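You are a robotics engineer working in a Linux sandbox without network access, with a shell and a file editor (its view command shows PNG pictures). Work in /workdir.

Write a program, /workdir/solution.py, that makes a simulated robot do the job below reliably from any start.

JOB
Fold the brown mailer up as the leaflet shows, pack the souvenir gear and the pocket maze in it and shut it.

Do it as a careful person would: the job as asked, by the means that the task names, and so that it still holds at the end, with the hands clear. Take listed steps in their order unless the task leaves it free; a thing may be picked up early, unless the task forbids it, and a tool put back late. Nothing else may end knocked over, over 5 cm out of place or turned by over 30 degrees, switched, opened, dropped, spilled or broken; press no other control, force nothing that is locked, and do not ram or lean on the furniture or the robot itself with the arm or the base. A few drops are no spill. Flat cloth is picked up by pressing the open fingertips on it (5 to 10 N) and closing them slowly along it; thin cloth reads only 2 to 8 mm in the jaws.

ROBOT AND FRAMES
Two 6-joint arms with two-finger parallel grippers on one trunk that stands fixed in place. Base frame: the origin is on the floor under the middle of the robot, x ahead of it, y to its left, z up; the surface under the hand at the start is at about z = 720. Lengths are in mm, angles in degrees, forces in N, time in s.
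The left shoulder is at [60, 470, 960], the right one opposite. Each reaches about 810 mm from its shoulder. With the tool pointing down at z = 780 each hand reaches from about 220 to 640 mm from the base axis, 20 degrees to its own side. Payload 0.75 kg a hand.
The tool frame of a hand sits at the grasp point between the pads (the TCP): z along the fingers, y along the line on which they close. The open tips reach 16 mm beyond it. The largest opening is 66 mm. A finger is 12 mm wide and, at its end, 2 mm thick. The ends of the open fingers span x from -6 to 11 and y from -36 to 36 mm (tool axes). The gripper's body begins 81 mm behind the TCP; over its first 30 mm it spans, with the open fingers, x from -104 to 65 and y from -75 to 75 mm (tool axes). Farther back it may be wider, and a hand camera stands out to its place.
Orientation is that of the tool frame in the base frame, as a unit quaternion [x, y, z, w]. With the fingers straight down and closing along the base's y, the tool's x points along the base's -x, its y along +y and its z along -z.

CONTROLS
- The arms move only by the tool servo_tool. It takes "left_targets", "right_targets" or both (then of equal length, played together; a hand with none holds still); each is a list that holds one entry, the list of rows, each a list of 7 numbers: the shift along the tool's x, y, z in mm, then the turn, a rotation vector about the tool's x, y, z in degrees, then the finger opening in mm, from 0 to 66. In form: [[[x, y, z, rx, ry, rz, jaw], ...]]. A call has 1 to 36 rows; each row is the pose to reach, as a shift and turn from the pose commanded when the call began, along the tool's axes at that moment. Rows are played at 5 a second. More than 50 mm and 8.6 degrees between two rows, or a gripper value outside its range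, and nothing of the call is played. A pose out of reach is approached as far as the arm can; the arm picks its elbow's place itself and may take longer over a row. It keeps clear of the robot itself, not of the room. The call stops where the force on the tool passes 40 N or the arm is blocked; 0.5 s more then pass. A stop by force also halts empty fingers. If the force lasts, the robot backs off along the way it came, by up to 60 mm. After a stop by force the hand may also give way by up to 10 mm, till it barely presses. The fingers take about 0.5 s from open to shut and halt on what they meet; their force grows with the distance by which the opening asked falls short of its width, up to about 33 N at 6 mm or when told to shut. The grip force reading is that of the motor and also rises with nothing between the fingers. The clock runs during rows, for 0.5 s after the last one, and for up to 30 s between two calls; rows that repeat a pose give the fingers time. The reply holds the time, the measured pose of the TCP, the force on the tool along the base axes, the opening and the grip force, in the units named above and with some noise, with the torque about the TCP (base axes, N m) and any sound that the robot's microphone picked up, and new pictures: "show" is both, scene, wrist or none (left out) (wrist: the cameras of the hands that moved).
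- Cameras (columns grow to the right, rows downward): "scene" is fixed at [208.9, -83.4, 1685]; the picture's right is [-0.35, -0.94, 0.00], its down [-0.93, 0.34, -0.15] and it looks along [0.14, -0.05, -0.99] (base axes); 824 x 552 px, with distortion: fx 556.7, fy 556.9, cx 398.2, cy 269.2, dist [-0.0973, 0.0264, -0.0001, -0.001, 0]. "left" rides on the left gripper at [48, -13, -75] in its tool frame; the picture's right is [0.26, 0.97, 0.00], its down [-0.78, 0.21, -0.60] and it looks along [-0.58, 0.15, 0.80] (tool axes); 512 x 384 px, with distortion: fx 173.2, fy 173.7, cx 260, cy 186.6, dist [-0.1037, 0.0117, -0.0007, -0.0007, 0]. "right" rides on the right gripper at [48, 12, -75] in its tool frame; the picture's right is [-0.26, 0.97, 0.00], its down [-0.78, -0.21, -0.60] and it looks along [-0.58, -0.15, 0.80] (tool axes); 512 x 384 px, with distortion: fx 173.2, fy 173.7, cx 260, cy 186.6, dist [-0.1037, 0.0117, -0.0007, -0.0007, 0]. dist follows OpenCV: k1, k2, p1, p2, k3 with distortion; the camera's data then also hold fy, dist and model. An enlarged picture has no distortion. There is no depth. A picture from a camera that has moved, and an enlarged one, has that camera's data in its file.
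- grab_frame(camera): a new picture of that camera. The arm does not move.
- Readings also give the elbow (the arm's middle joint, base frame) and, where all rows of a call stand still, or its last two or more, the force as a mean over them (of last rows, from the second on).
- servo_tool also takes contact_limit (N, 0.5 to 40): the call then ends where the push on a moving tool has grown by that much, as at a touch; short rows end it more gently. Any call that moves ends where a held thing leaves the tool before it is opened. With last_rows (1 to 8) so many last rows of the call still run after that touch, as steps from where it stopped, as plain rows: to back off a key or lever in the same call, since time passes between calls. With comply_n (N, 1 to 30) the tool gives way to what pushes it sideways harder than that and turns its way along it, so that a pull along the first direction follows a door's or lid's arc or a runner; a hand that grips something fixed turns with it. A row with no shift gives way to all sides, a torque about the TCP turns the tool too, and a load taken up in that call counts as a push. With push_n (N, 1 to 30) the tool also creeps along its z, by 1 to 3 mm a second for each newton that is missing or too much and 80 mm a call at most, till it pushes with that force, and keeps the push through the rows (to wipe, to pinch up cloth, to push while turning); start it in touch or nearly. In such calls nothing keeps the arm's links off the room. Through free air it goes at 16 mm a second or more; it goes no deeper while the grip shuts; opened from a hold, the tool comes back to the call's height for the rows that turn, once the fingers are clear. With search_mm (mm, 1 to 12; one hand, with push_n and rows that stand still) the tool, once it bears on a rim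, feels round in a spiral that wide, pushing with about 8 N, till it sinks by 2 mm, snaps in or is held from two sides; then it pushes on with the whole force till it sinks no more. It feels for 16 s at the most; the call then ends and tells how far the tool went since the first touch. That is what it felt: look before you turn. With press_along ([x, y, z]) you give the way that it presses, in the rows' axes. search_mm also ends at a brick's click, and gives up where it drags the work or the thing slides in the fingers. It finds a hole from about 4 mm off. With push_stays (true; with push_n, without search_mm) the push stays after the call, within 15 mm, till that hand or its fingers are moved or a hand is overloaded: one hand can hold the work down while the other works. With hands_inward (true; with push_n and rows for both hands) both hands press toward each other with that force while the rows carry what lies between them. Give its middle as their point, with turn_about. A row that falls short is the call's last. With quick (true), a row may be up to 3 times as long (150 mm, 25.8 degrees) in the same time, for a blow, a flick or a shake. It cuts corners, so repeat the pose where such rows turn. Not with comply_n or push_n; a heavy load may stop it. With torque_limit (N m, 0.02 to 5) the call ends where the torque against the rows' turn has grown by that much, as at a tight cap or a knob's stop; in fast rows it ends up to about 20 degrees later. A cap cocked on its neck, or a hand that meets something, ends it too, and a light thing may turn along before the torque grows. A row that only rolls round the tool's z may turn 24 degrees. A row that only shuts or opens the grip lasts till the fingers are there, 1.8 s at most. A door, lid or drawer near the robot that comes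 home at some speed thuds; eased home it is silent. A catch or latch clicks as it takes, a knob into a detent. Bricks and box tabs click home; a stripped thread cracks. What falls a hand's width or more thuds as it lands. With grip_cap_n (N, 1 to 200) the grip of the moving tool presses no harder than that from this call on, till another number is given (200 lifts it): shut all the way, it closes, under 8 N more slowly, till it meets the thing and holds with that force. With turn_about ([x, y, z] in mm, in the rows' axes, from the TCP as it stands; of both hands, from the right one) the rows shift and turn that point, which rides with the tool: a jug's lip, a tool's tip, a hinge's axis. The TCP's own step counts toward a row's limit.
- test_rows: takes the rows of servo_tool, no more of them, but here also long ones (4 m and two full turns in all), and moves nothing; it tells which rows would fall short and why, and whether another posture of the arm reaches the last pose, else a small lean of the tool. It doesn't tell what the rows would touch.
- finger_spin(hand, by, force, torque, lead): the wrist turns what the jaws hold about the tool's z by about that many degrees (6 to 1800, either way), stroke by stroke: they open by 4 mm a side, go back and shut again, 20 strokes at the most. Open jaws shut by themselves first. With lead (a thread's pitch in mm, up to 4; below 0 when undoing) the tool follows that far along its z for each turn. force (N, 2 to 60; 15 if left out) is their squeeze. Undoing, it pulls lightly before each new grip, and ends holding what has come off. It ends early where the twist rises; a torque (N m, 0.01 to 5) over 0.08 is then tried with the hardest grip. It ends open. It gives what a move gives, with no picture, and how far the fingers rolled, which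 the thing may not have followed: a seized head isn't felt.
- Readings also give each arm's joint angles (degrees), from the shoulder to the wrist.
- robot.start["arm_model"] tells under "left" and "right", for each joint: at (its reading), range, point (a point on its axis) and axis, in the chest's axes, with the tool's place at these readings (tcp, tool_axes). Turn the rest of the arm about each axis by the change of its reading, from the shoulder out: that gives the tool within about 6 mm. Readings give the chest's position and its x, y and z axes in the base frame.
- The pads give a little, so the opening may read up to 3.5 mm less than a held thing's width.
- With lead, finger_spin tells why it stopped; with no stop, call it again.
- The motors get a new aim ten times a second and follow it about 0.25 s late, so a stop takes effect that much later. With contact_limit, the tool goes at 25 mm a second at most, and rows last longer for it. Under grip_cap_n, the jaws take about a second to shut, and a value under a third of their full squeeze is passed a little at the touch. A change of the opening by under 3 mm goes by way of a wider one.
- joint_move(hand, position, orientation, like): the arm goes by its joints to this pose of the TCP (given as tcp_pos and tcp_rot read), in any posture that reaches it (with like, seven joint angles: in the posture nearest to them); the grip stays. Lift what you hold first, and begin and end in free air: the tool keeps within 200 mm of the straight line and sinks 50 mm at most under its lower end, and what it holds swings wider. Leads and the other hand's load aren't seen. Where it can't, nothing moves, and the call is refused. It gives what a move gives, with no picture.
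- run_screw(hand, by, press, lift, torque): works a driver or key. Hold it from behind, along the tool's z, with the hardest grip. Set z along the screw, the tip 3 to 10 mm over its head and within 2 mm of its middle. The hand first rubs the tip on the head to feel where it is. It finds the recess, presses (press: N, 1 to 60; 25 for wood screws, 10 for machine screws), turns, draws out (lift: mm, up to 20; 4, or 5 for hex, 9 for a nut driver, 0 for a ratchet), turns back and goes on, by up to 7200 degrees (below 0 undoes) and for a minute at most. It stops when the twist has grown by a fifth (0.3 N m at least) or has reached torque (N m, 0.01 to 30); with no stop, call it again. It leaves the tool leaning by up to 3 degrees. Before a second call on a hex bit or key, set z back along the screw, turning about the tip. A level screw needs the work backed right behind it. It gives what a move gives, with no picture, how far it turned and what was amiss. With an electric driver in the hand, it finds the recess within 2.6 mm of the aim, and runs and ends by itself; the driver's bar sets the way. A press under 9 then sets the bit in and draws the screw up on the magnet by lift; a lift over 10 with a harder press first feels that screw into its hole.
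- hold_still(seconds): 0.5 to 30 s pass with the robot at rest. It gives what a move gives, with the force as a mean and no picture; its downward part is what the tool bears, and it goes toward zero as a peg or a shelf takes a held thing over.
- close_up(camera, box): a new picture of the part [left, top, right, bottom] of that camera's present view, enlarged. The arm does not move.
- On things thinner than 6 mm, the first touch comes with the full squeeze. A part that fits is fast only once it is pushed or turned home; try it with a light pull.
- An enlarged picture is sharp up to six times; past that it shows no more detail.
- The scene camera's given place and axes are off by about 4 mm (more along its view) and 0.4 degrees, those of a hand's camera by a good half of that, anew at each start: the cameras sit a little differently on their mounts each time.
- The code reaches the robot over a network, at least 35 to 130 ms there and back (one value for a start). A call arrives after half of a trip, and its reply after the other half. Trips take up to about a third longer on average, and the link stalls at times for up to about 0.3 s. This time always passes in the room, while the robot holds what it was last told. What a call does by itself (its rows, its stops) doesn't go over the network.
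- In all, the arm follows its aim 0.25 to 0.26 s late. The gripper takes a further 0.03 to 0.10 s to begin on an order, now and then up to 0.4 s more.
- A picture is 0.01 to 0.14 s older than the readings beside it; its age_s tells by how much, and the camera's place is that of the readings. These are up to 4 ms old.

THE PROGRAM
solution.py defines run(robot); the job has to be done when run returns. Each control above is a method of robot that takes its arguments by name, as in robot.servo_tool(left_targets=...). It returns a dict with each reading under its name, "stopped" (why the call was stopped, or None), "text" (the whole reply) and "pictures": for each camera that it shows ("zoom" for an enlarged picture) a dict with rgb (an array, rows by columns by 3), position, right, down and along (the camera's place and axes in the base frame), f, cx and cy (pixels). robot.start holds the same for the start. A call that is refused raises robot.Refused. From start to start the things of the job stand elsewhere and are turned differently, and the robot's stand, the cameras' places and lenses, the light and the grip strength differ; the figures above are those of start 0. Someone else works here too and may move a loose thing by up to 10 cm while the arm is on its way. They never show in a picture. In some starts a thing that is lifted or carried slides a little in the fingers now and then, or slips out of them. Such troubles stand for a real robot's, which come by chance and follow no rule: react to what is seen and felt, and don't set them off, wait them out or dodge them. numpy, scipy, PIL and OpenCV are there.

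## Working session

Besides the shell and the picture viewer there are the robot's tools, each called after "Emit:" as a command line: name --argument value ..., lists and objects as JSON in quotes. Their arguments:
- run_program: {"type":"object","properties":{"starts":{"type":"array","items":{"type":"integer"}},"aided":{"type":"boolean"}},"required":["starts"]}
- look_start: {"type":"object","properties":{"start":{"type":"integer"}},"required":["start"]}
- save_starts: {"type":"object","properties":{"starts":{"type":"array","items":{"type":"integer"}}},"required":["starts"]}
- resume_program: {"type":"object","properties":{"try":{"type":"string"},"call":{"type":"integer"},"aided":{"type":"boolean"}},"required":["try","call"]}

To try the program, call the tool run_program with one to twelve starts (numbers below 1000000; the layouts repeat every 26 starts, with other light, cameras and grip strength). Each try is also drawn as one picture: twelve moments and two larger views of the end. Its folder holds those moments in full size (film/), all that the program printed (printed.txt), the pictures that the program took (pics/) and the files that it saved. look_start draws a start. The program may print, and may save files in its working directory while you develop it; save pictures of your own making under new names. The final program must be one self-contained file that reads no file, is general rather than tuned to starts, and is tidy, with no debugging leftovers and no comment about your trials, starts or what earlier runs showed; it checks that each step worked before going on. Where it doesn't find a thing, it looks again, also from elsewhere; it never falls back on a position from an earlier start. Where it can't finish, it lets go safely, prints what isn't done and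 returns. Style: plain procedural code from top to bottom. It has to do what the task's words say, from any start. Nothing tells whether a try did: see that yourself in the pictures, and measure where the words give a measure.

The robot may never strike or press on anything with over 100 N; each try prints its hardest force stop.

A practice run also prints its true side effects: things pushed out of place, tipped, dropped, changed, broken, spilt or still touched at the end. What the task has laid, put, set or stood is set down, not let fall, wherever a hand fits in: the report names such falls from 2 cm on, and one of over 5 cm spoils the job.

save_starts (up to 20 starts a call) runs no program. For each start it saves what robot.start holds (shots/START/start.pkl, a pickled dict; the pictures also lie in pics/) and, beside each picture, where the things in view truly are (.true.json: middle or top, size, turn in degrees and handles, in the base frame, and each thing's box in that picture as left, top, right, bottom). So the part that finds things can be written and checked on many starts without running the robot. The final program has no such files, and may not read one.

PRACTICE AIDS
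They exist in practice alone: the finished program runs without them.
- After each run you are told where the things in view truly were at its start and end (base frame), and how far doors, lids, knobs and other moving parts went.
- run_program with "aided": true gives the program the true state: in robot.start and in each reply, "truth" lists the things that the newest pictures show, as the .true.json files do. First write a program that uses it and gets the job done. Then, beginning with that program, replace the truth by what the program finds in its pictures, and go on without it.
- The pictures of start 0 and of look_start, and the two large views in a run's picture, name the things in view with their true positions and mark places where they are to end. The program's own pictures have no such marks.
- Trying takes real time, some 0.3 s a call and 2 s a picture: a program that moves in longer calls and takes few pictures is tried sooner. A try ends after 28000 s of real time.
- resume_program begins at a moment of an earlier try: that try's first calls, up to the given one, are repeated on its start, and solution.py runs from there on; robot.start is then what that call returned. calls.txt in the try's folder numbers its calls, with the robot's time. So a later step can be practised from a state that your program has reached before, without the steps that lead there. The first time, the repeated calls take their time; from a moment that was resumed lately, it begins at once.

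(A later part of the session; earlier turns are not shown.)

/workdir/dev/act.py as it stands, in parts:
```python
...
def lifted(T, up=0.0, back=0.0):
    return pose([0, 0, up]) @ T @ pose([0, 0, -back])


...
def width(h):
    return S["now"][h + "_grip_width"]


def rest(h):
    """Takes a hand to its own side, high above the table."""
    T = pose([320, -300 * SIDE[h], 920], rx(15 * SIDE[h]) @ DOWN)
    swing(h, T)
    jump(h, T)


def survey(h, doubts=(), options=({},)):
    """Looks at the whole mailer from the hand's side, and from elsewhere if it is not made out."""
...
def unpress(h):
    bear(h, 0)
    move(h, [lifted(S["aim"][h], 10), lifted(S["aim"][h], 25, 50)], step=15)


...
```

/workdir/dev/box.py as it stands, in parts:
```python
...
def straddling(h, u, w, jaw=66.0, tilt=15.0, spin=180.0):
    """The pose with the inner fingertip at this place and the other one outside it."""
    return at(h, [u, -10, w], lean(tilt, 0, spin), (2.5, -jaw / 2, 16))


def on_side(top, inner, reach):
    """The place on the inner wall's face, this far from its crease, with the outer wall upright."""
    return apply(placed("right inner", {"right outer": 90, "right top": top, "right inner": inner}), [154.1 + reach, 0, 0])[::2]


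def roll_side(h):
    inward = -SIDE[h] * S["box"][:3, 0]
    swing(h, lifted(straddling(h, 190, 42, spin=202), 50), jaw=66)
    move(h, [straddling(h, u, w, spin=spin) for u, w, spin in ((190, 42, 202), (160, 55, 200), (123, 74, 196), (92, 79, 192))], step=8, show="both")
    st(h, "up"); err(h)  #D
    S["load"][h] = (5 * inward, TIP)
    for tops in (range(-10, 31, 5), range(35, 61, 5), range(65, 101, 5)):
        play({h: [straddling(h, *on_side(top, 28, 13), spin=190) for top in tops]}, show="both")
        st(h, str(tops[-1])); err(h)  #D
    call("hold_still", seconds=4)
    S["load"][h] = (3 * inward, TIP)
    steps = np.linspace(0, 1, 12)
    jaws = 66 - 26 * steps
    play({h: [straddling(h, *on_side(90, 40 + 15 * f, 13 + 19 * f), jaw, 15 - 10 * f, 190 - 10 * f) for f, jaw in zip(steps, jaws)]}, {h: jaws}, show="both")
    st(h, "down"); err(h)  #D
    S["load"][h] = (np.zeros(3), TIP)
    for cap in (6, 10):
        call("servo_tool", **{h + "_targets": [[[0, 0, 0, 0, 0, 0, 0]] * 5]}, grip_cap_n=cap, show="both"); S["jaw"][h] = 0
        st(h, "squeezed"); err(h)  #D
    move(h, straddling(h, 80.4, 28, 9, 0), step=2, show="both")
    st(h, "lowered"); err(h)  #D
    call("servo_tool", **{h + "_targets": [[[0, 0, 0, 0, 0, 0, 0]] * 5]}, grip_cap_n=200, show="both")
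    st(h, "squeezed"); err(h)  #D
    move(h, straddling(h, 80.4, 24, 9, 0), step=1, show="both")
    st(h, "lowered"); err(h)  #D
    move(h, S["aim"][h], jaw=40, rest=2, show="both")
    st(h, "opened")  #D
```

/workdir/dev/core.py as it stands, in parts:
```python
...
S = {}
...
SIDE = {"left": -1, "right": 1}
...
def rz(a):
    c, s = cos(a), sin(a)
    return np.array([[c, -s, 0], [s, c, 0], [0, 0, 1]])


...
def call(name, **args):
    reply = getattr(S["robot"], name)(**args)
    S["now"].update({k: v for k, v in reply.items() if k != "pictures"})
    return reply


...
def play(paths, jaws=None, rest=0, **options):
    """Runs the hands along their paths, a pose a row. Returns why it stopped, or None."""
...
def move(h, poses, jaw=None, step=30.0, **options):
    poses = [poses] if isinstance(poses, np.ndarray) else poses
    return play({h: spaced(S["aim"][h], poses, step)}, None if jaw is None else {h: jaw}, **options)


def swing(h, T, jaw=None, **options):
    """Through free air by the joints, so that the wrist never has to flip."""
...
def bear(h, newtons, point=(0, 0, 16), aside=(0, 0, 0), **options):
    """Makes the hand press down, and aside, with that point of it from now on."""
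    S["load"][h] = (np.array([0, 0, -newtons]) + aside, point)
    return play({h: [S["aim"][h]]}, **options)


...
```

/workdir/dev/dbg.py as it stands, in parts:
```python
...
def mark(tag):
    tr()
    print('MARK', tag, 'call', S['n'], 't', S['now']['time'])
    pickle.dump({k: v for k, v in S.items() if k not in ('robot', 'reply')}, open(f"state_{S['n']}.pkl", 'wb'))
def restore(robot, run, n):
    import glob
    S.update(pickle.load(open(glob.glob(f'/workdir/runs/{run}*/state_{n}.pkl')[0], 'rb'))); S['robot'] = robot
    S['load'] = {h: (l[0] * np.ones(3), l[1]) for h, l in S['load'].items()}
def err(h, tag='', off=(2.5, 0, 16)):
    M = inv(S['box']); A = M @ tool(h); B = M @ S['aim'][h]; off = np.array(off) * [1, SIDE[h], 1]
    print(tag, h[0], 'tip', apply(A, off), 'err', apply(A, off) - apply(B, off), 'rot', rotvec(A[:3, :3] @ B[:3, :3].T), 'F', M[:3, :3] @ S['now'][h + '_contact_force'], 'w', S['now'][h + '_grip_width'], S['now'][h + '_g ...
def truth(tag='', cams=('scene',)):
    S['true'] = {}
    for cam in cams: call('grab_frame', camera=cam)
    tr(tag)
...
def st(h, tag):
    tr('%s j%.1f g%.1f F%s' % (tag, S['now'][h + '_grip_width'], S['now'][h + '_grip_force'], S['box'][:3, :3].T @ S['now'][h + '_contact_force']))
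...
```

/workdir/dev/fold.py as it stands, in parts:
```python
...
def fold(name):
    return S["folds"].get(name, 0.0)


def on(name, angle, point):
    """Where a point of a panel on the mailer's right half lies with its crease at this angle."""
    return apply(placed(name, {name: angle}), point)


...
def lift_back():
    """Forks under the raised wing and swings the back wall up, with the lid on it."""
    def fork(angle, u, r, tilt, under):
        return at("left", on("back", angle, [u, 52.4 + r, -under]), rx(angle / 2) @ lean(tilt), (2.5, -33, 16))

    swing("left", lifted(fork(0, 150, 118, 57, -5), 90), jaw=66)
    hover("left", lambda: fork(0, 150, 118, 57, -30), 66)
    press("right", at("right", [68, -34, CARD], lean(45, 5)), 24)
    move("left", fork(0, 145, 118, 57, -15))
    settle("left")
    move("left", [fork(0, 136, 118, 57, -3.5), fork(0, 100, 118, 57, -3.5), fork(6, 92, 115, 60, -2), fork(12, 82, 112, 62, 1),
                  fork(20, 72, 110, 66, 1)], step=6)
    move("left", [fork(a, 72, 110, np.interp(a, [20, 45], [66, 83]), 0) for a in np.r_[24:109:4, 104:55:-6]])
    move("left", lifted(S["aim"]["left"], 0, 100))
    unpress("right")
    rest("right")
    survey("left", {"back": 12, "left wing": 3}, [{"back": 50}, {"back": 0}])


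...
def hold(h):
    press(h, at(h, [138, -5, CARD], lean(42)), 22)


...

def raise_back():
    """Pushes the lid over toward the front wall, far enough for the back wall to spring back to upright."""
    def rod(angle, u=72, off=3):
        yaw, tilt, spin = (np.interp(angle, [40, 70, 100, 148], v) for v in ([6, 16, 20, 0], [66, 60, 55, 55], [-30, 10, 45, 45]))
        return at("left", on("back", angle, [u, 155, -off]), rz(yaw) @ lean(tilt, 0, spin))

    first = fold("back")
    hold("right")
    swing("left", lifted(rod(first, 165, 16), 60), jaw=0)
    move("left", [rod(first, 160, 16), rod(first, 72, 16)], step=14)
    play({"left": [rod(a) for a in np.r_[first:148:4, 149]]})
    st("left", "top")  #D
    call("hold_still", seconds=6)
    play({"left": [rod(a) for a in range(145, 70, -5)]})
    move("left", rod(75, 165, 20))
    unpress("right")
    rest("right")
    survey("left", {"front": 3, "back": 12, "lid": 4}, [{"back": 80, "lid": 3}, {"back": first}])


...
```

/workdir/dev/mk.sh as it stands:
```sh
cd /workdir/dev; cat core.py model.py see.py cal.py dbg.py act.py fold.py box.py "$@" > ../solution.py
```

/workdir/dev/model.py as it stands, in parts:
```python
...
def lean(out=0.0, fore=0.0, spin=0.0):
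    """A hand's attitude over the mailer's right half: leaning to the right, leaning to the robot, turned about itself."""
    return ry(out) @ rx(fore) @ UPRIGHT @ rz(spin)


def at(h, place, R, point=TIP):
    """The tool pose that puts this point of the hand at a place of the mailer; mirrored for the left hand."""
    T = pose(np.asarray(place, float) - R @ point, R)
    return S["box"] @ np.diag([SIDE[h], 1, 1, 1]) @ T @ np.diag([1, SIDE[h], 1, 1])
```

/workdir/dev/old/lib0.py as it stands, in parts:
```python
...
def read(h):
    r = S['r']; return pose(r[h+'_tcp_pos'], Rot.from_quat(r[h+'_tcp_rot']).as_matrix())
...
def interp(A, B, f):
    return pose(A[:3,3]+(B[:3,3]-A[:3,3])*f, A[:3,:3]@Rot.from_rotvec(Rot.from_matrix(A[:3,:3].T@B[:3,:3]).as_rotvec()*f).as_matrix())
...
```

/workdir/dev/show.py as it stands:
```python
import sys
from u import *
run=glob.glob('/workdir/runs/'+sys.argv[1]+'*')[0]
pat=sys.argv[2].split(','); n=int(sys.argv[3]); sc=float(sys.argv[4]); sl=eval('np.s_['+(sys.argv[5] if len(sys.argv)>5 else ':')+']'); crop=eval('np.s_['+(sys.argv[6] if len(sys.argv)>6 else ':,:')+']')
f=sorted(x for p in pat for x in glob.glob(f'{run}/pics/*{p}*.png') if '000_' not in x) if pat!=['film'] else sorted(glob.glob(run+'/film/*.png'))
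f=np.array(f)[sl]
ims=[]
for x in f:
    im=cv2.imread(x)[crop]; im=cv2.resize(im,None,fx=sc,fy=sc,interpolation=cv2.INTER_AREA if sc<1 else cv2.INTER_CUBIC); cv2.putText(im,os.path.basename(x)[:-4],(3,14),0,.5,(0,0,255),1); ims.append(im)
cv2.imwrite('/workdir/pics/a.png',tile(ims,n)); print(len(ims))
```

```bash
cd /workdir/dev; cat > pr.sh <<'E'
cat /workdir/runs/$1*/printed.txt | sed -E 's/ (lbe|lfe|liw|llw)=[-0-9.]+//g; s/TRUTH //; s/\.0,/,/g' | cut -c1-${2:-190}
E
sh pr.sh 047 | head -${N:-14}
```

```text
up j65.8 g0.1 F[ 8.6 -6.1  1. ] [367, 30, 722.0] -89.0 0 bw=73.7 fw=89.2 rbe=88.1 rfe=89.1 riw=18.5 row=86.0 rwt=3.7
 r tip [122.5 -14.7  71. ] err [-0.7  2.2  0.3] rot [ 0.1  0.3 -0.8] F [ 8.6 -6.1  1. ] w 65.8 0.1
30 j65.0 g0.1 F[10.6 -7.7  2.1] [367, 30, 722.0] -89.0 0 bw=73.7 fw=89.2 rbe=91.0 rfe=90.2 riw=32.7 row=90.5 rwt=21.4
 r tip [103.1 -12.6  68.6] err [-2.8  3.1  3.1] rot [ 0.6  0.6 -0.1] F [10.6 -7.7  2.1] w 65.0 0.1
60 j65.4 g0.1 F[10.  -5.8  4.1] [367, 30, 722.0] -89.0 0 bw=73.7 fw=89.2 rbe=92.9 rfe=90.2 riw=33.1 row=90.5 rwt=40.8
 r tip [ 98.  -12.7  61.8] err [-2.9  3.1  5. ] rot [ 0.5  0.7 -0.1] F [10.  -5.8  4.1] w 65.4 0.1
100 j66.0 g0.0 F[-3.4  3.3  6.5] [367, 30, 721.0] -89.0 0 bw=73.8 fw=89.2 rbe=95.8 rfe=89.5 riw=36.9 row=90.0 rwt=62.3
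 r tip [ 95.1 -12.3  52.6] err [-7.1  3.5  8.9] rot [ 0.9  1.4 -0.3] F [-3.4  3.3  6.5] w 66.0 0.0
down j40.4 g0.8 F[ 7.  -5.1  3.4] [367, 30, 721.0] -89.0 0 bw=74.3 fw=89.3 rbe=88.6 rfe=89.3 riw=70.0 row=87.5 rwt=62.1
 r tip [74.9 -8.9 38.7] err [-7.3  1.1  5.6] rot [0.6 1.  0.1] F [ 7.  -5.1  3.4] w 40.4 0.8
squeezed j28.6 g4.0 F[ 7.4 -4.7  5.1] [368, 30, 721.0] -89.0 0 bw=74.4 fw=89.3 rbe=88.9 rfe=89.3 riw=81.2 row=88.0 rwt=59.3
 r tip [75.2 -9.1 38.5] err [-6.9  0.9  5.4] rot [0.4 0.9 0.3] F [ 7.4 -4.7  5.1] w 28.6 4.0
squeezed j21.3 g8.7 F[ 2.1 -1.8  7. ] [368, 30, 721.0] -89.0 0 bw=74.5 fw=89.1 rbe=89.9 rfe=89.4 riw=97.4 row=89.1 rwt=54.1
 r tip [77.4 -7.8 38.1] err [-4.7  2.2  5. ] rot [0.5 0.5 0.1] F [ 2.1 -1.8  7. ] w 21.3 8.7
```

```bash
cd /workdir/dev; python3 - <<'E'
s=open('fold.py').read()
old=s[s.index('def raise_back'):s.index('    unpress("right")\n    rest("right")\n    survey("left", {"front": 3, "back": 12')]
new='''def push_back(h, last, seconds):
    """Leads the lid, and with it the back wall, forward to this angle with the fingertips."""
    def rod(angle, u=72, off=3):
        yaw, tilt, spin = (np.interp(angle, [40, 70, 100, 148], v) for v in ([6, 16, 20, 0], [66, 60, 55, 55], [-30, 10, 45, 45]))
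        return at(h, on("back", angle, [u, 155, -off]), rz(yaw) @ lean(tilt, 0, spin))

    first = fold("back")
    swing(h, lifted(rod(first, 165, 16), 60), jaw=0)
    move(h, [rod(first, 160, 16), rod(first, 72, 16)], step=14)
    play({h: [rod(a) for a in np.r_[first:last:4, last]]})
    st(h, "top")  #D
    call("hold_still", seconds=seconds)
    play({h: [rod(a) for a in np.arange(last - 4, 70, -5)]})
    move(h, rod(75, 165, 20))


def raise_back():
    """Takes the back wall far enough over for it to spring back to upright."""
    hold("right")
    push_back("left", 149, 6)
'''
s=s.replace(old,new)
open('fold.py','w').write(s)
s=open('box.py').read()
s=s[:s.index('def roll_side')]+'''def lean_on(h, down, inward=0.0):
    S["load"][h] = (S["box"][:3, :3] @ [-SIDE[h] * inward, 0, -down], (2.5, 0, 16))


def squeeze(h, newtons, **options):
    S["jaw"][h] = 0
    call("servo_tool", **{h + "_targets": [[[0] * 7] * 4]}, grip_cap_n=newtons, **options)


def roll_side(h):
    swing(h, lifted(straddling(h, 190, 42, spin=202), 50), jaw=66)
    move(h, [straddling(h, u, w, spin=spin) for u, w, spin in ((190, 42, 202), (160, 55, 200), (123, 74, 196), (92, 79, 192))], step=8)
    for tops, down, inward in ((range(-10, 26, 5), 3, 6), (range(30, 61, 5), 6, 4), (range(65, 96, 5), 8, 2)):
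        lean_on(h, down, inward)
        play({h: [straddling(h, *on_side(top, 32, 13), spin=190) for top in tops]}, show="both")
        st(h, str(tops[-1])); err(h)  #D
    call("hold_still", seconds=4)
    lean_on(h, 6, 2)
    steps = np.linspace(0, 1, 12)
    jaws = 66 - 26 * steps
    play({h: [straddling(h, *on_side(90, 40 + 12 * f, 13 + 17 * f), jaw, 15, 190 - 10 * f) for f, jaw in zip(steps, jaws)]}, {h: jaws}, show="both")
    st(h, "down"); err(h)  #D
    lean_on(h, 6)
    squeeze(h, 5, show="both")
    st(h, "squeezed"); err(h)  #D
    for tilt, cap in ((8, 7), (1, 10), (-6, 14)):
        move(h, at(h, [89.5, -10, 28], lean(tilt, 0, 180), (2.5, min(width(h), 24) / 2, 16)), step=2, grip_cap_n=cap, rest=2, show="both")
        st(h, "rolled"); err(h)  #D
    squeeze(h, 200, show="both")
    st(h, "squeezed"); err(h)  #D
    bear(h, 22, show="both")
    st(h, "lowered"); err(h)  #D
    bear(h, 0)
    move(h, S["aim"][h], jaw=40, rest=2, show="both")
    st(h, "opened")  #D
'''
open('box.py','w').write(s)
E
cat > r2.py <<'E'


def run(robot):
    restore(robot, '046', 381)
    try:
        h = 'right'
        push_back(h, 96, 3); truth('pushed', ('scene', 'right'))
        mark('ready')
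        roll_side('right')
        move(h, S['aim'][h], jaw=66); move(h, lifted(S['aim'][h], 70)); truth('lifted', ('scene', 'right', 'left'))
        mark('rolled')
    except Failed as failure:
        print("Not done:", failure)
E
sh mk.sh r2.py
```

```text
(no output)
```

Emit:
resume_program --try "046_start23" --call 381

```text
start 23: the program ran to its end; ended at 769 s after 28 calls; force stops 0; side effects: mailer front is still touched; picture: runs/048_start23/film.png
truly, at the start (base frame, mm): brown mailer middle [297.0, -27.0, 721.0], turned -95.0 degrees; souvenir gear middle [378.0, -250.0, 728.0], turned -75.0 degrees; brown mailer inside top [301.0, -27.0, 723.0], turned -95.0 degrees; pocket maze middle [591.0, -198.0, 728.0], turned 14.0 degrees; brown mailer left outer wall middle [308.0, 91.0, 721.0], turned to -0.0 degrees (shut 90.0, open 0.0); brown mailer left back ear middle [387.0, 73.0, 721.0], turned to 0.0 degrees (shut 90.0, open 0.0); brown mailer left wall top middle [311.0, 123.0, 721.0], turned to 0.0 degrees (shut 90.0, open 0.0); brown mailer left inner wall middle [314.0, 156.0, 721.0], turned to 0.0 degrees (shut 90.0, open 0.0); brown mailer back wall middle [379.0, -34.0, 721.0], turned to -0.0 degrees (shut 90.0, open 0.0); brown mailer left front ear middle [227.0, 88.0, 721.0], turned to -0.0 degrees (shut 90.0, open 0.0); brown mailer left lid wing middle [468.0, 56.0, 721.0], turned to 0.0 degrees (shut 90.0, open 0.0); brown mailer front wall middle [216.0, -19.0, 721.0], turned to 0.0 degrees (shut 90.0, open 0.0); brown mailer lid middle [459.0, -42.0, 721.0], turned to -0.0 degrees (shut 90.0, open 0.0); brown mailer right lid wing middle [450.0, -140.0, 721.0], turned to 0.0 degrees (shut 90.0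, open 0.0); brown mailer right back ear middle [367.0, -142.0, 721.0], turned to 0.0 degrees (shut 90.0, open 0.0); brown mailer right inner wall middle [280.0, -209.0, 721.0], turned to 0.0 degrees (shut 90.0, open 0.0)
truly, at the end (base frame, mm): brown mailer middle [366.0, 27.0, 722.0], turned -90.0 degrees; brown mailer inside top [370.0, 27.0, 724.0], turned -90.0 degrees; brown mailer right inner wall middle [366.0, -71.0, 787.0], turned to 64.3 degrees (shut 90.0, open 0.0); brown mailer left front ear middle [335.0, 115.0, 751.0], turned to 80.5 degrees (shut 90.0, open 0.0); brown mailer front wall middle [312.0, 27.0, 752.0], turned to 88.5 degrees (shut 90.0, open 0.0); brown mailer right wall top middle [366.0, -98.0, 772.0], turned to 41.3 degrees (shut 90.0, open 0.0); brown mailer right front ear middle [336.0, -60.0, 751.0], turned to 85.2 degrees (shut 90.0, open 0.0); brown mailer right outer wall middle [366.0, -80.0, 746.0], turned to 51.4 degrees (shut 90.0, open 0.0); brown mailer right back ear middle [401.0, -62.0, 754.0], turned to 80.4 degrees (shut 90.0, open 0.0); brown mailer right lid wing middle [437.0, -71.0, 831.0], turned to 1.4 degrees (shut 90.0, open 0.0); brown mailer left back ear middle [400.0, 116.0, 753.0], turned to 79.3 degrees (shut 90.0, open 0.0); brown mailer left outer wall middle [365.0, 145.0, 722.0], turned to 0.7 degrees (shut 90.0, open 0.0); brown mailer lid middle [437.0, 27.0, 830.0], turned to 1.1 degrees (shut 90.0, open 0.0); brown mailer back wall middle [423.0, 27.0, 751.0], turned to 80.1 degrees (shut 90.0, open 0.0); brown mailer left wall top middle [365.0, 178.0, 722.0], turned to 1.0 degrees (shut 90.0, open 0.0); brown mailer left lid wing middle [431.0, 125.0, 831.0], turned to 15.0 degrees (shut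 90.0, open 0.0)
truly, parts that move: brown mailer left outer wall turns from 90 (shut) to 0 (open) degrees: -0 at the start, -0 to 0.7 on the way, 0.7 at the end; brown mailer left back ear turns from 90 (shut) to 0 (open) degrees: 0 at the start, 0 to 79.3 on the way, 79.3 at the end; brown mailer left wall top turns from 90 (shut) to 0 (open) degrees: 0 at the start, 0 to 1.1 on the way, 1 at the end; brown mailer left inner wall turns from 90 (shut) to 0 (open) degrees: 0 at the start, 0 to 12.8 on the way, 12.8 at the end; brown mailer back wall turns from 90 (shut) to 0 (open) degrees: -0 at the start, -0 to 92.6 on the way, 80.1 at the end; brown mailer left front ear turns from 90 (shut) to 0 (open) degrees: -0 at the start, -0 to 80.6 on the way, 80.5 at the end; brown mailer left lid wing turns from 90 (shut) to 0 (open) degrees: 0 at the start, 0 to 15.1 on the way, 15 at the end; brown mailer front wall turns from 90 (shut) to 0 (open) degrees: 0 at the start, 0 to 92.6 on the way, 88.5 at the end
top j0.0 g15.6 F[-5.2 12.  -4.2] TRUTH None None None 
pushed TRUTH None None None 
 TRUTH None None None 
MARK ready call 389 t 728.1
25 j65.1 g0.1 F[12.5 -7.7  2.5] TRUTH None None None 
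 r tip [105.1 -13.6  66.6] err [-1.5  2.2  0.6] rot [ 0.1  0.4 -0.2] F [12.5 -7.7  2.5] w 65.1 0.1
60 j65.4 g0.1 F[ 8.4 -4.7  8.4] TRUTH None None None 
 r tip [ 99.4 -13.6  56.8] err [-1.5  2.1  0.8] rot [ 0.1  0.4 -0.4] F [ 8.4 -4.7  8.4] w 65.4 0.1
95 j65.9 g0.0 F[-4.4  3.8  8.8] TRUTH None None None 
 r tip [ 99.6 -14.3  44.4] err [-2.3  1.4 -0. ] rot [-0.   0.3 -0.5] F [-4.4  3.8  8.8] w 65.9 0.0
down j40.0 g1.0 F[ 5.8 -5.2  4.6] TRUTH None None None 
 r tip [ 80.9 -10.6  29.3] err [-0.6 -0.6 -2.9] rot [-0.1 -0.1 -0.3] F [ 5.8 -5.2  4.6] w 40.0 1.0
squeezed j17.9 g3.4 F[ 1.4 -0.8  5.4] TRUTH None None None 
 r tip [ 80.6 -10.7  27.8] err [-0.9 -0.7 -4.4] rot [-0.2 -0.3  0.2] F [ 1.4 -0.8  5.4] w 17.9 3.4
rolled j13.1 g5.9 F[13.4 -7.1  7.9] TRUTH None None None 
 r tip [ 82.3 -10.7  26.2] err [ 1.7 -0.7 -3.1] rot [-0.1 -0.5 -0.4] F [13.4 -7.1  7.9] w 13.1 5.9
rolled j12.3 g8.4 F[ 9.2 -5.9  5.3] TRUTH None None None 
 r tip [ 82.9 -10.8  25.4] err [-0.  -0.8 -2.7] rot [ 0.1 -0.   0. ] F [ 9.2 -5.9  5.3] w 12.3 8.4
rolled j9.4 g11.1 F[15.1 -8.7  9.5] TRUTH None None None 
 r tip [ 84.6 -10.9  24.8] err [ 1.2 -0.9 -2.6] rot [-0.1 -0.4 -0.3] F [15.1 -8.7  9.5] w 9.4 11.1
squeezed j9.4 g20.5 F[12.8 -7.7  5.3] TRUTH None None None 
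 r tip [ 84.5 -10.9  24.8] err [ 1.1 -0.9 -2.6] rot [-0.1 -0.4 -0.3] F [12.8 -7.7  5.3] w 9.4 20.5
lowered j9.4 g21.1 F[ 4.4 -2.2 22.7] TRUTH None None None 
 r tip [ 84.4 -10.8  24.6] err [ 1.  -0.8 -2.8] rot [-0.1 -0.4 -0.2] F [ 4.4 -2.2 22.7] w 9.4 21.1
opened j40.1 g0.7 F[ 2.  -2.4 -4.2] TRUTH None None None 
lifted TRUTH None None None 
 TRUTH None None None 
MARK rolled call 409 t 768.4
```

Emit:
resume_program --try "046_start23" --call 381 --aided true

```text
start 23: the program ran to its end; ended at 770 s after 28 calls; force stops 0; side effects: mailer front is still touched; picture: runs/049_start23/film.png
truly, at the start (base frame, mm): brown mailer middle [297.0, -27.0, 721.0], turned -95.0 degrees; souvenir gear middle [378.0, -250.0, 728.0], turned -75.0 degrees; brown mailer inside top [301.0, -27.0, 723.0], turned -95.0 degrees; pocket maze middle [591.0, -198.0, 728.0], turned 14.0 degrees; brown mailer left outer wall middle [308.0, 91.0, 721.0], turned to -0.0 degrees (shut 90.0, open 0.0); brown mailer left back ear middle [387.0, 73.0, 721.0], turned to 0.0 degrees (shut 90.0, open 0.0); brown mailer left wall top middle [311.0, 123.0, 721.0], turned to 0.0 degrees (shut 90.0, open 0.0); brown mailer left inner wall middle [314.0, 156.0, 721.0], turned to 0.0 degrees (shut 90.0, open 0.0); brown mailer back wall middle [379.0, -34.0, 721.0], turned to -0.0 degrees (shut 90.0, open 0.0); brown mailer left front ear middle [227.0, 88.0, 721.0], turned to -0.0 degrees (shut 90.0, open 0.0); brown mailer left lid wing middle [468.0, 56.0, 721.0], turned to 0.0 degrees (shut 90.0, open 0.0); brown mailer front wall middle [216.0, -19.0, 721.0], turned to 0.0 degrees (shut 90.0, open 0.0); brown mailer lid middle [459.0, -42.0, 721.0],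 turned to -0.0 degrees (shut 90.0, open 0.0); brown mailer right lid wing middle [450.0, -140.0, 721.0], turned to 0.0 degrees (shut 90.0, open 0.0); brown mailer right back ear middle [367.0, -142.0, 721.0], turned to 0.0 degrees (shut 90.0, open 0.0); brown mailer right inner wall middle [280.0, -209.0, 721.0], turned to 0.0 degrees (shut 90.0, open 0.0)
truly, at the end (base frame, mm): brown mailer middle [365.0, 27.0, 722.0], turned -90.0 degrees; brown mailer inside top [369.0, 27.0, 723.0], turned -90.0 degrees; brown mailer right inner wall middle [366.0, -72.0, 787.0], turned to 68.6 degrees (shut 90.0, open 0.0); brown mailer left front ear middle [335.0, 115.0, 751.0], turned to 80.5 degrees (shut 90.0, open 0.0); brown mailer front wall middle [312.0, 27.0, 751.0], turned to 88.6 degrees (shut 90.0, open 0.0); brown mailer right wall top middle [366.0, -98.0, 772.0], turned to 35.3 degrees (shut 90.0, open 0.0); brown mailer right front ear middle [335.0, -60.0, 751.0], turned to 85.3 degrees (shut 90.0, open 0.0); brown mailer right outer wall middle [366.0, -80.0, 746.0], turned to 51.5 degrees (shut 90.0, open 0.0); brown mailer right back ear middle [401.0, -62.0, 754.0], turned to 80.4 degrees (shut 90.0, open 0.0); brown mailer right lid wing middle [437.0, -71.0, 831.0], turned to 1.4 degrees (shut 90.0, open 0.0); brown mailer left back ear middle [401.0, 116.0, 753.0], turned to 79.3 degrees (shut 90.0, open 0.0); brown mailer left outer wall middle [365.0, 145.0, 722.0], turned to 0.6 degrees (shut 90.0, open 0.0); brown mailer back wall middle [423.0, 27.0, 751.0], turned to 79.7 degrees (shut 90.0, open 0.0); brown mailer lid middle [437.0, 27.0, 830.0], turned to 1.1 degrees (shut 90.0, open 0.0); brown mailer left wall top middle [365.0, 178.0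, 722.0], turned to 1.0 degrees (shut 90.0, open 0.0); brown mailer left lid wing middle [431.0, 125.0, 831.0], turned to 15.0 degrees (shut 90.0, open 0.0)
truly, parts that move: brown mailer left outer wall turns from 90 (shut) to 0 (open) degrees: -0 at the start, -0 to 0.6 on the way, 0.6 at the end; brown mailer left back ear turns from 90 (shut) to 0 (open) degrees: 0 at the start, 0 to 79.3 on the way, 79.3 at the end; brown mailer left wall top turns from 90 (shut) to 0 (open) degrees: 0 at the start, 0 to 1.1 on the way, 1 at the end; brown mailer left inner wall turns from 90 (shut) to 0 (open) degrees: 0 at the start, 0 to 12.8 on the way, 12.8 at the end; brown mailer back wall turns from 90 (shut) to 0 (open) degrees: -0 at the start, -0 to 92.6 on the way, 79.7 at the end; brown mailer left front ear turns from 90 (shut) to 0 (open) degrees: -0 at the start, -0 to 80.6 on the way, 80.5 at the end; brown mailer left lid wing turns from 90 (shut) to 0 (open) degrees: 0 at the start, 0 to 15.1 on the way, 15 at the end; brown mailer front wall turns from 90 (shut) to 0 (open) degrees: 0 at the start, 0 to 92.6 on the way, 88.6 at the end
 tip [ 98.5 -13.2  57.6] err [-2.4  2.6  1.6] rot [ 0.1  0.4 -0.4] F [ 6.5 -3.6  7.6] w 65.6 0.1
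95 j66.0 g0.1 F[-4.9  3.6  8.4] TRUTH [367.0, 30.0, 721.0] -89.0 0 bw=79.9 fw=89.2 lbe=79.3 lfe=80.5 llw=15.0 rbe=88.4 rfe=89.1 riw=66.3 row=85.8 rwt=63.6
 r tip [ 99.3 -14.4  44.2] err [-2.6  1.3 -0.2] rot [ 0.1  0.4 -0.5] F [-4.9  3.6  8.4] w 66.0 0.1
down j40.5 g1.2 F[ 4.6 -3.1  2.7] TRUTH [366.0, 29.0, 722.0] -90.0 0 bw=80.2 fw=89.4 lbe=79.3 lfe=80.5 llw=15.0 rbe=88.8 rfe=89.3 riw=82.1 row=87.5 rwt=62.5
 r tip [ 80.  -10.9  28.7] err [-1.5 -0.9 -3.5] rot [-0.1 -0.1 -0.1] F [ 4.6 -3.1  2.7] w 40.5 1.2
squeezed j17.4 g4.1 F[0.6 0.9 5.2] TRUTH [367.0, 29.0, 721.0] -90.0 0 bw=80.3 fw=89.2 lbe=79.3 lfe=80.5 llw=15.0 rbe=89.5 rfe=89.5 riw=104.9 row=89.6 rwt=61.1
 r tip [ 80.5 -10.8  27.3] err [-1.  -0.8 -4.9] rot [-0.3 -0.2  0.2] F [0.6 0.9 5.2] w 17.4 4.1
rolled j9.8 g7.4 F[10.3 -5.1  7.6] TRUTH [367.0, 29.0, 721.0] -90.0 0 bw=80.3 fw=89.2 lbe=79.3 lfe=80.5 llw=15.0 rbe=90.0 rfe=89.8 riw=116.0 row=90.3 rwt=63.6
 r tip [ 83.7 -10.5  25.4] err [ 2.8 -0.5 -3.8] rot [-0.4 -0.7 -0.4] F [10.3 -5.1  7.6] w 9.8 7.4
rolled j8.8 g10.2 F[ 9.5 -6.9  4.5] TRUTH [367.0, 29.0, 721.0] -90.0 0 bw=80.6 fw=89.2 lbe=79.3 lfe=80.5 llw=15.0 rbe=89.8 rfe=89.8 riw=116.3 row=90.3 rwt=63.5
 r tip [ 84.3 -10.5  24.8] err [-0.3 -0.5 -3.3] rot [-0.1 -0.1 -0.2] F [ 9.5 -6.9  4.5] w 8.8 10.2
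rolled j9.3 g13.3 F[11.7 -7.4  6. ] TRUTH [367.0, 29.0, 721.0] -90.0 0 bw=80.8 fw=89.2 lbe=79.3 lfe=80.5 llw=15.0 rbe=90.0 rfe=89.9 riw=116.1 row=90.4 rwt=63.6
 r tip [ 85.  -10.5  24.5] err [-0.1 -0.5 -3.1] rot [-0.1 -0.4  0.1] F [11.7 -7.4  6. ] w 9.3 13.3
squeezed j9.2 g21.0 F[10.8 -5.9  5.8] TRUTH [367.0, 29.0, 721.0] -90.0 0 bw=80.8 fw=89.2 lbe=79.3 lfe=80.5 llw=15.0 rbe=90.0 rfe=89.9 riw=116.3 row=90.4 rwt=63.4
 r tip [ 84.9 -10.5  24.5] err [-0.2 -0.5 -3.1] rot [-0.1 -0.5  0.1] F [10.8 -5.9  5.8] w 9.2 21.0
lowered j9.2 g21.1 F[-2.3  2.2 24.1] TRUTH [367.0, 29.0, 721.0] -90.0 0 bw=80.8 fw=89.2 lbe=79.3 lfe=80.5 llw=15.0 rbe=90.0 rfe=90.0 riw=116.3 row=90.4 rwt=63.4
 r tip [ 84.8 -10.3  24.3] err [-0.3 -0.3 -3.3] rot [-0.1 -0.4  0.1] F [-2.3  2.2 24.1] w 9.2 21.1
opened j39.9 g0.8 F[ 1.5 -2.5 -4. ] TRUTH [367.0, 29.0, 722.0] -90.0 0 bw=80.8 fw=89.3 lbe=79.3 lfe=80.5 llw=15.0 rbe=89.1 rfe=89.3 riw=101.2 row=88.4 rwt=52.6
lifted TRUTH [365.0, 27.0, 722.0] -90.0 0 bw=79.7 fw=88.6 lbe=79.3 lfe=80.5 llw=15.0 rbe=80.4 rfe=85.3 riw=68.6 row=51.5 rwt=35.3
 TRUTH None None None 
MARK rolled call 409 t 769.8
```

```bash
cd /workdir/dev; sh pr.sh 049 | grep -v "r tip" | head -13; python3 show.py 049 right 4 0.65 1:13
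```

```text
top j0.0 g16.6 F[-4.4 11.5 -3.7] [367, 30, 725.0] -89.0 4 bw=92.6 fw=92.6 l=5.2 rbe=87.9 rfe=85.1 riw=15.5 row=43.1
pushed [367, 30, 722.0] -90.0 0 bw=81.6 fw=89.0 rbe=80.4 rfe=84.4 riw=15.5
 None None None 
MARK ready call 389 t 728.2
25 j65.2 g0.1 F[ 7.9 -4.1  3.8] [367, 30, 721.0] -89.0 0 bw=78.9 fw=89.2 rbe=90.5 rfe=90.2 riw=31.4 row=90.5 rwt=25.0
60 j65.6 g0.1 F[ 6.5 -3.6  7.6] [367, 30, 721.0] -89.0 0 bw=79.1 fw=89.2 rbe=90.4 rfe=90.1 riw=34.0 row=90.4 rwt=51.9
95 j66.0 g0.1 F[-4.9  3.6  8.4] [367, 30, 721.0] -89.0 0 bw=79.9 fw=89.2 rbe=88.4 rfe=89.1 riw=66.3 row=85.8 rwt=63.6
down j40.5 g1.2 F[ 4.6 -3.1  2.7] [366, 29, 722.0] -90.0 0 bw=80.2 fw=89.4 rbe=88.8 rfe=89.3 riw=82.1 row=87.5 rwt=62.5
squeezed j17.4 g4.1 F[0.6 0.9 5.2] [367, 29, 721.0] -90.0 0 bw=80.3 fw=89.2 rbe=89.5 rfe=89.5 riw=104.9 row=89.6 rwt=61.1
rolled j9.8 g7.4 F[10.3 -5.1  7.6] [367, 29, 721.0] -90.0 0 bw=80.3 fw=89.2 rbe=90.0 rfe=89.8 riw=116.0 row=90.3 rwt=63.6
rolled j8.8 g10.2 F[ 9.5 -6.9  4.5] [367, 29, 721.0] -90.0 0 bw=80.6 fw=89.2 rbe=89.8 rfe=89.8 riw=116.3 row=90.3 rwt=63.5
rolled j9.3 g13.3 F[11.7 -7.4  6. ] [367, 29, 721.0] -90.0 0 bw=80.8 fw=89.2 rbe=90.0 rfe=89.9 riw=116.1 row=90.4 rwt=63.6
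squeezed j9.2 g21.0 F[10.8 -5.9  5.8] [367, 29, 721.0] -90.0 0 bw=80.8 fw=89.2 rbe=90.0 rfe=89.9 riw=116.3 row=90.4 rwt=63.4
12
```

View /workdir/pics/a.png

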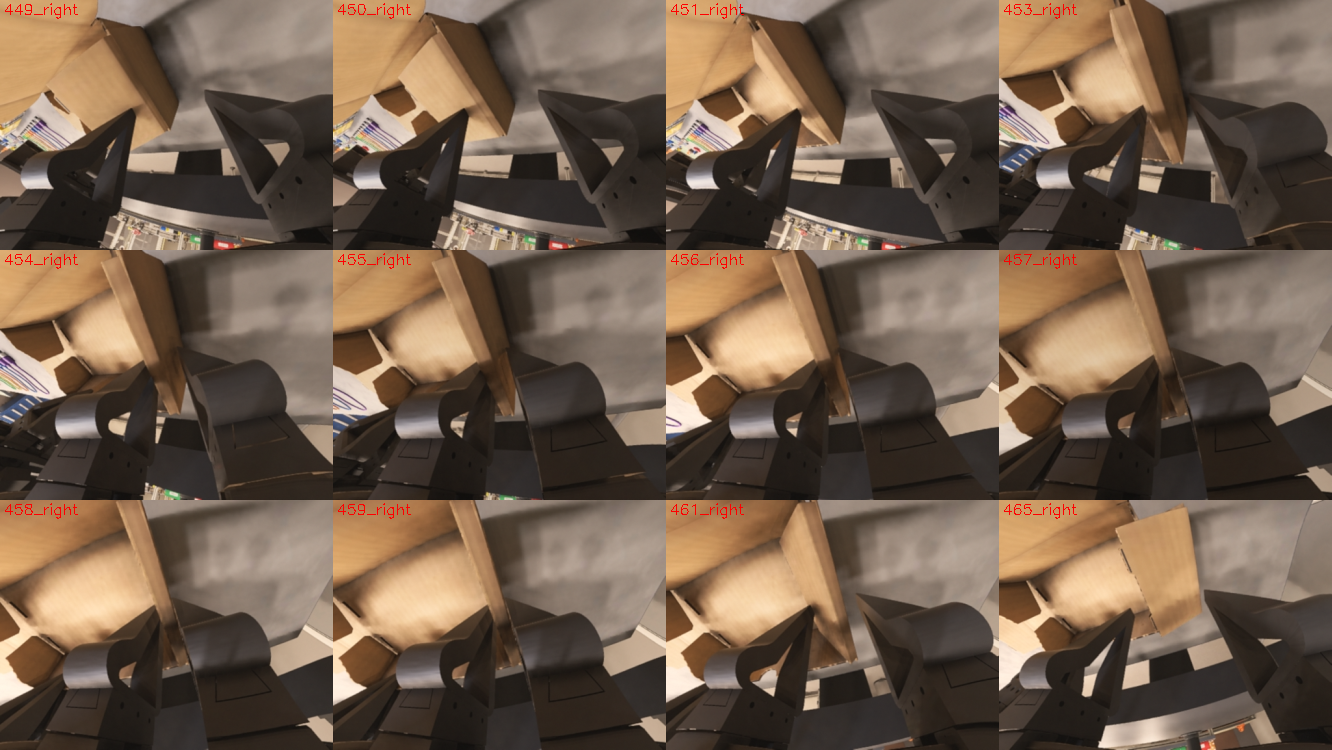

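```bash
cd /workdir; wc -l dev/*.py
```

```text
  228 dev/act.py
   94 dev/act2.py
   87 dev/box.py
  103 dev/cal.py
   32 dev/cal1.py
  305 dev/core.py
   35 dev/dbg.py
   39 dev/dry.py
  171 dev/fold.py
   30 dev/main.py
   63 dev/model.py
    8 dev/p10.py
   13 dev/p6.py
   17 dev/p7.py
   11 dev/p8.py
    9 dev/p9.py
   83 dev/plan.py
   24 dev/r1.py
   13 dev/r2.py
  194 dev/see.py
   10 dev/show.py
   10 dev/t10.py
   14 dev/t11.py
   14 dev/t12.py
   39 dev/u.py
 1646 total
```

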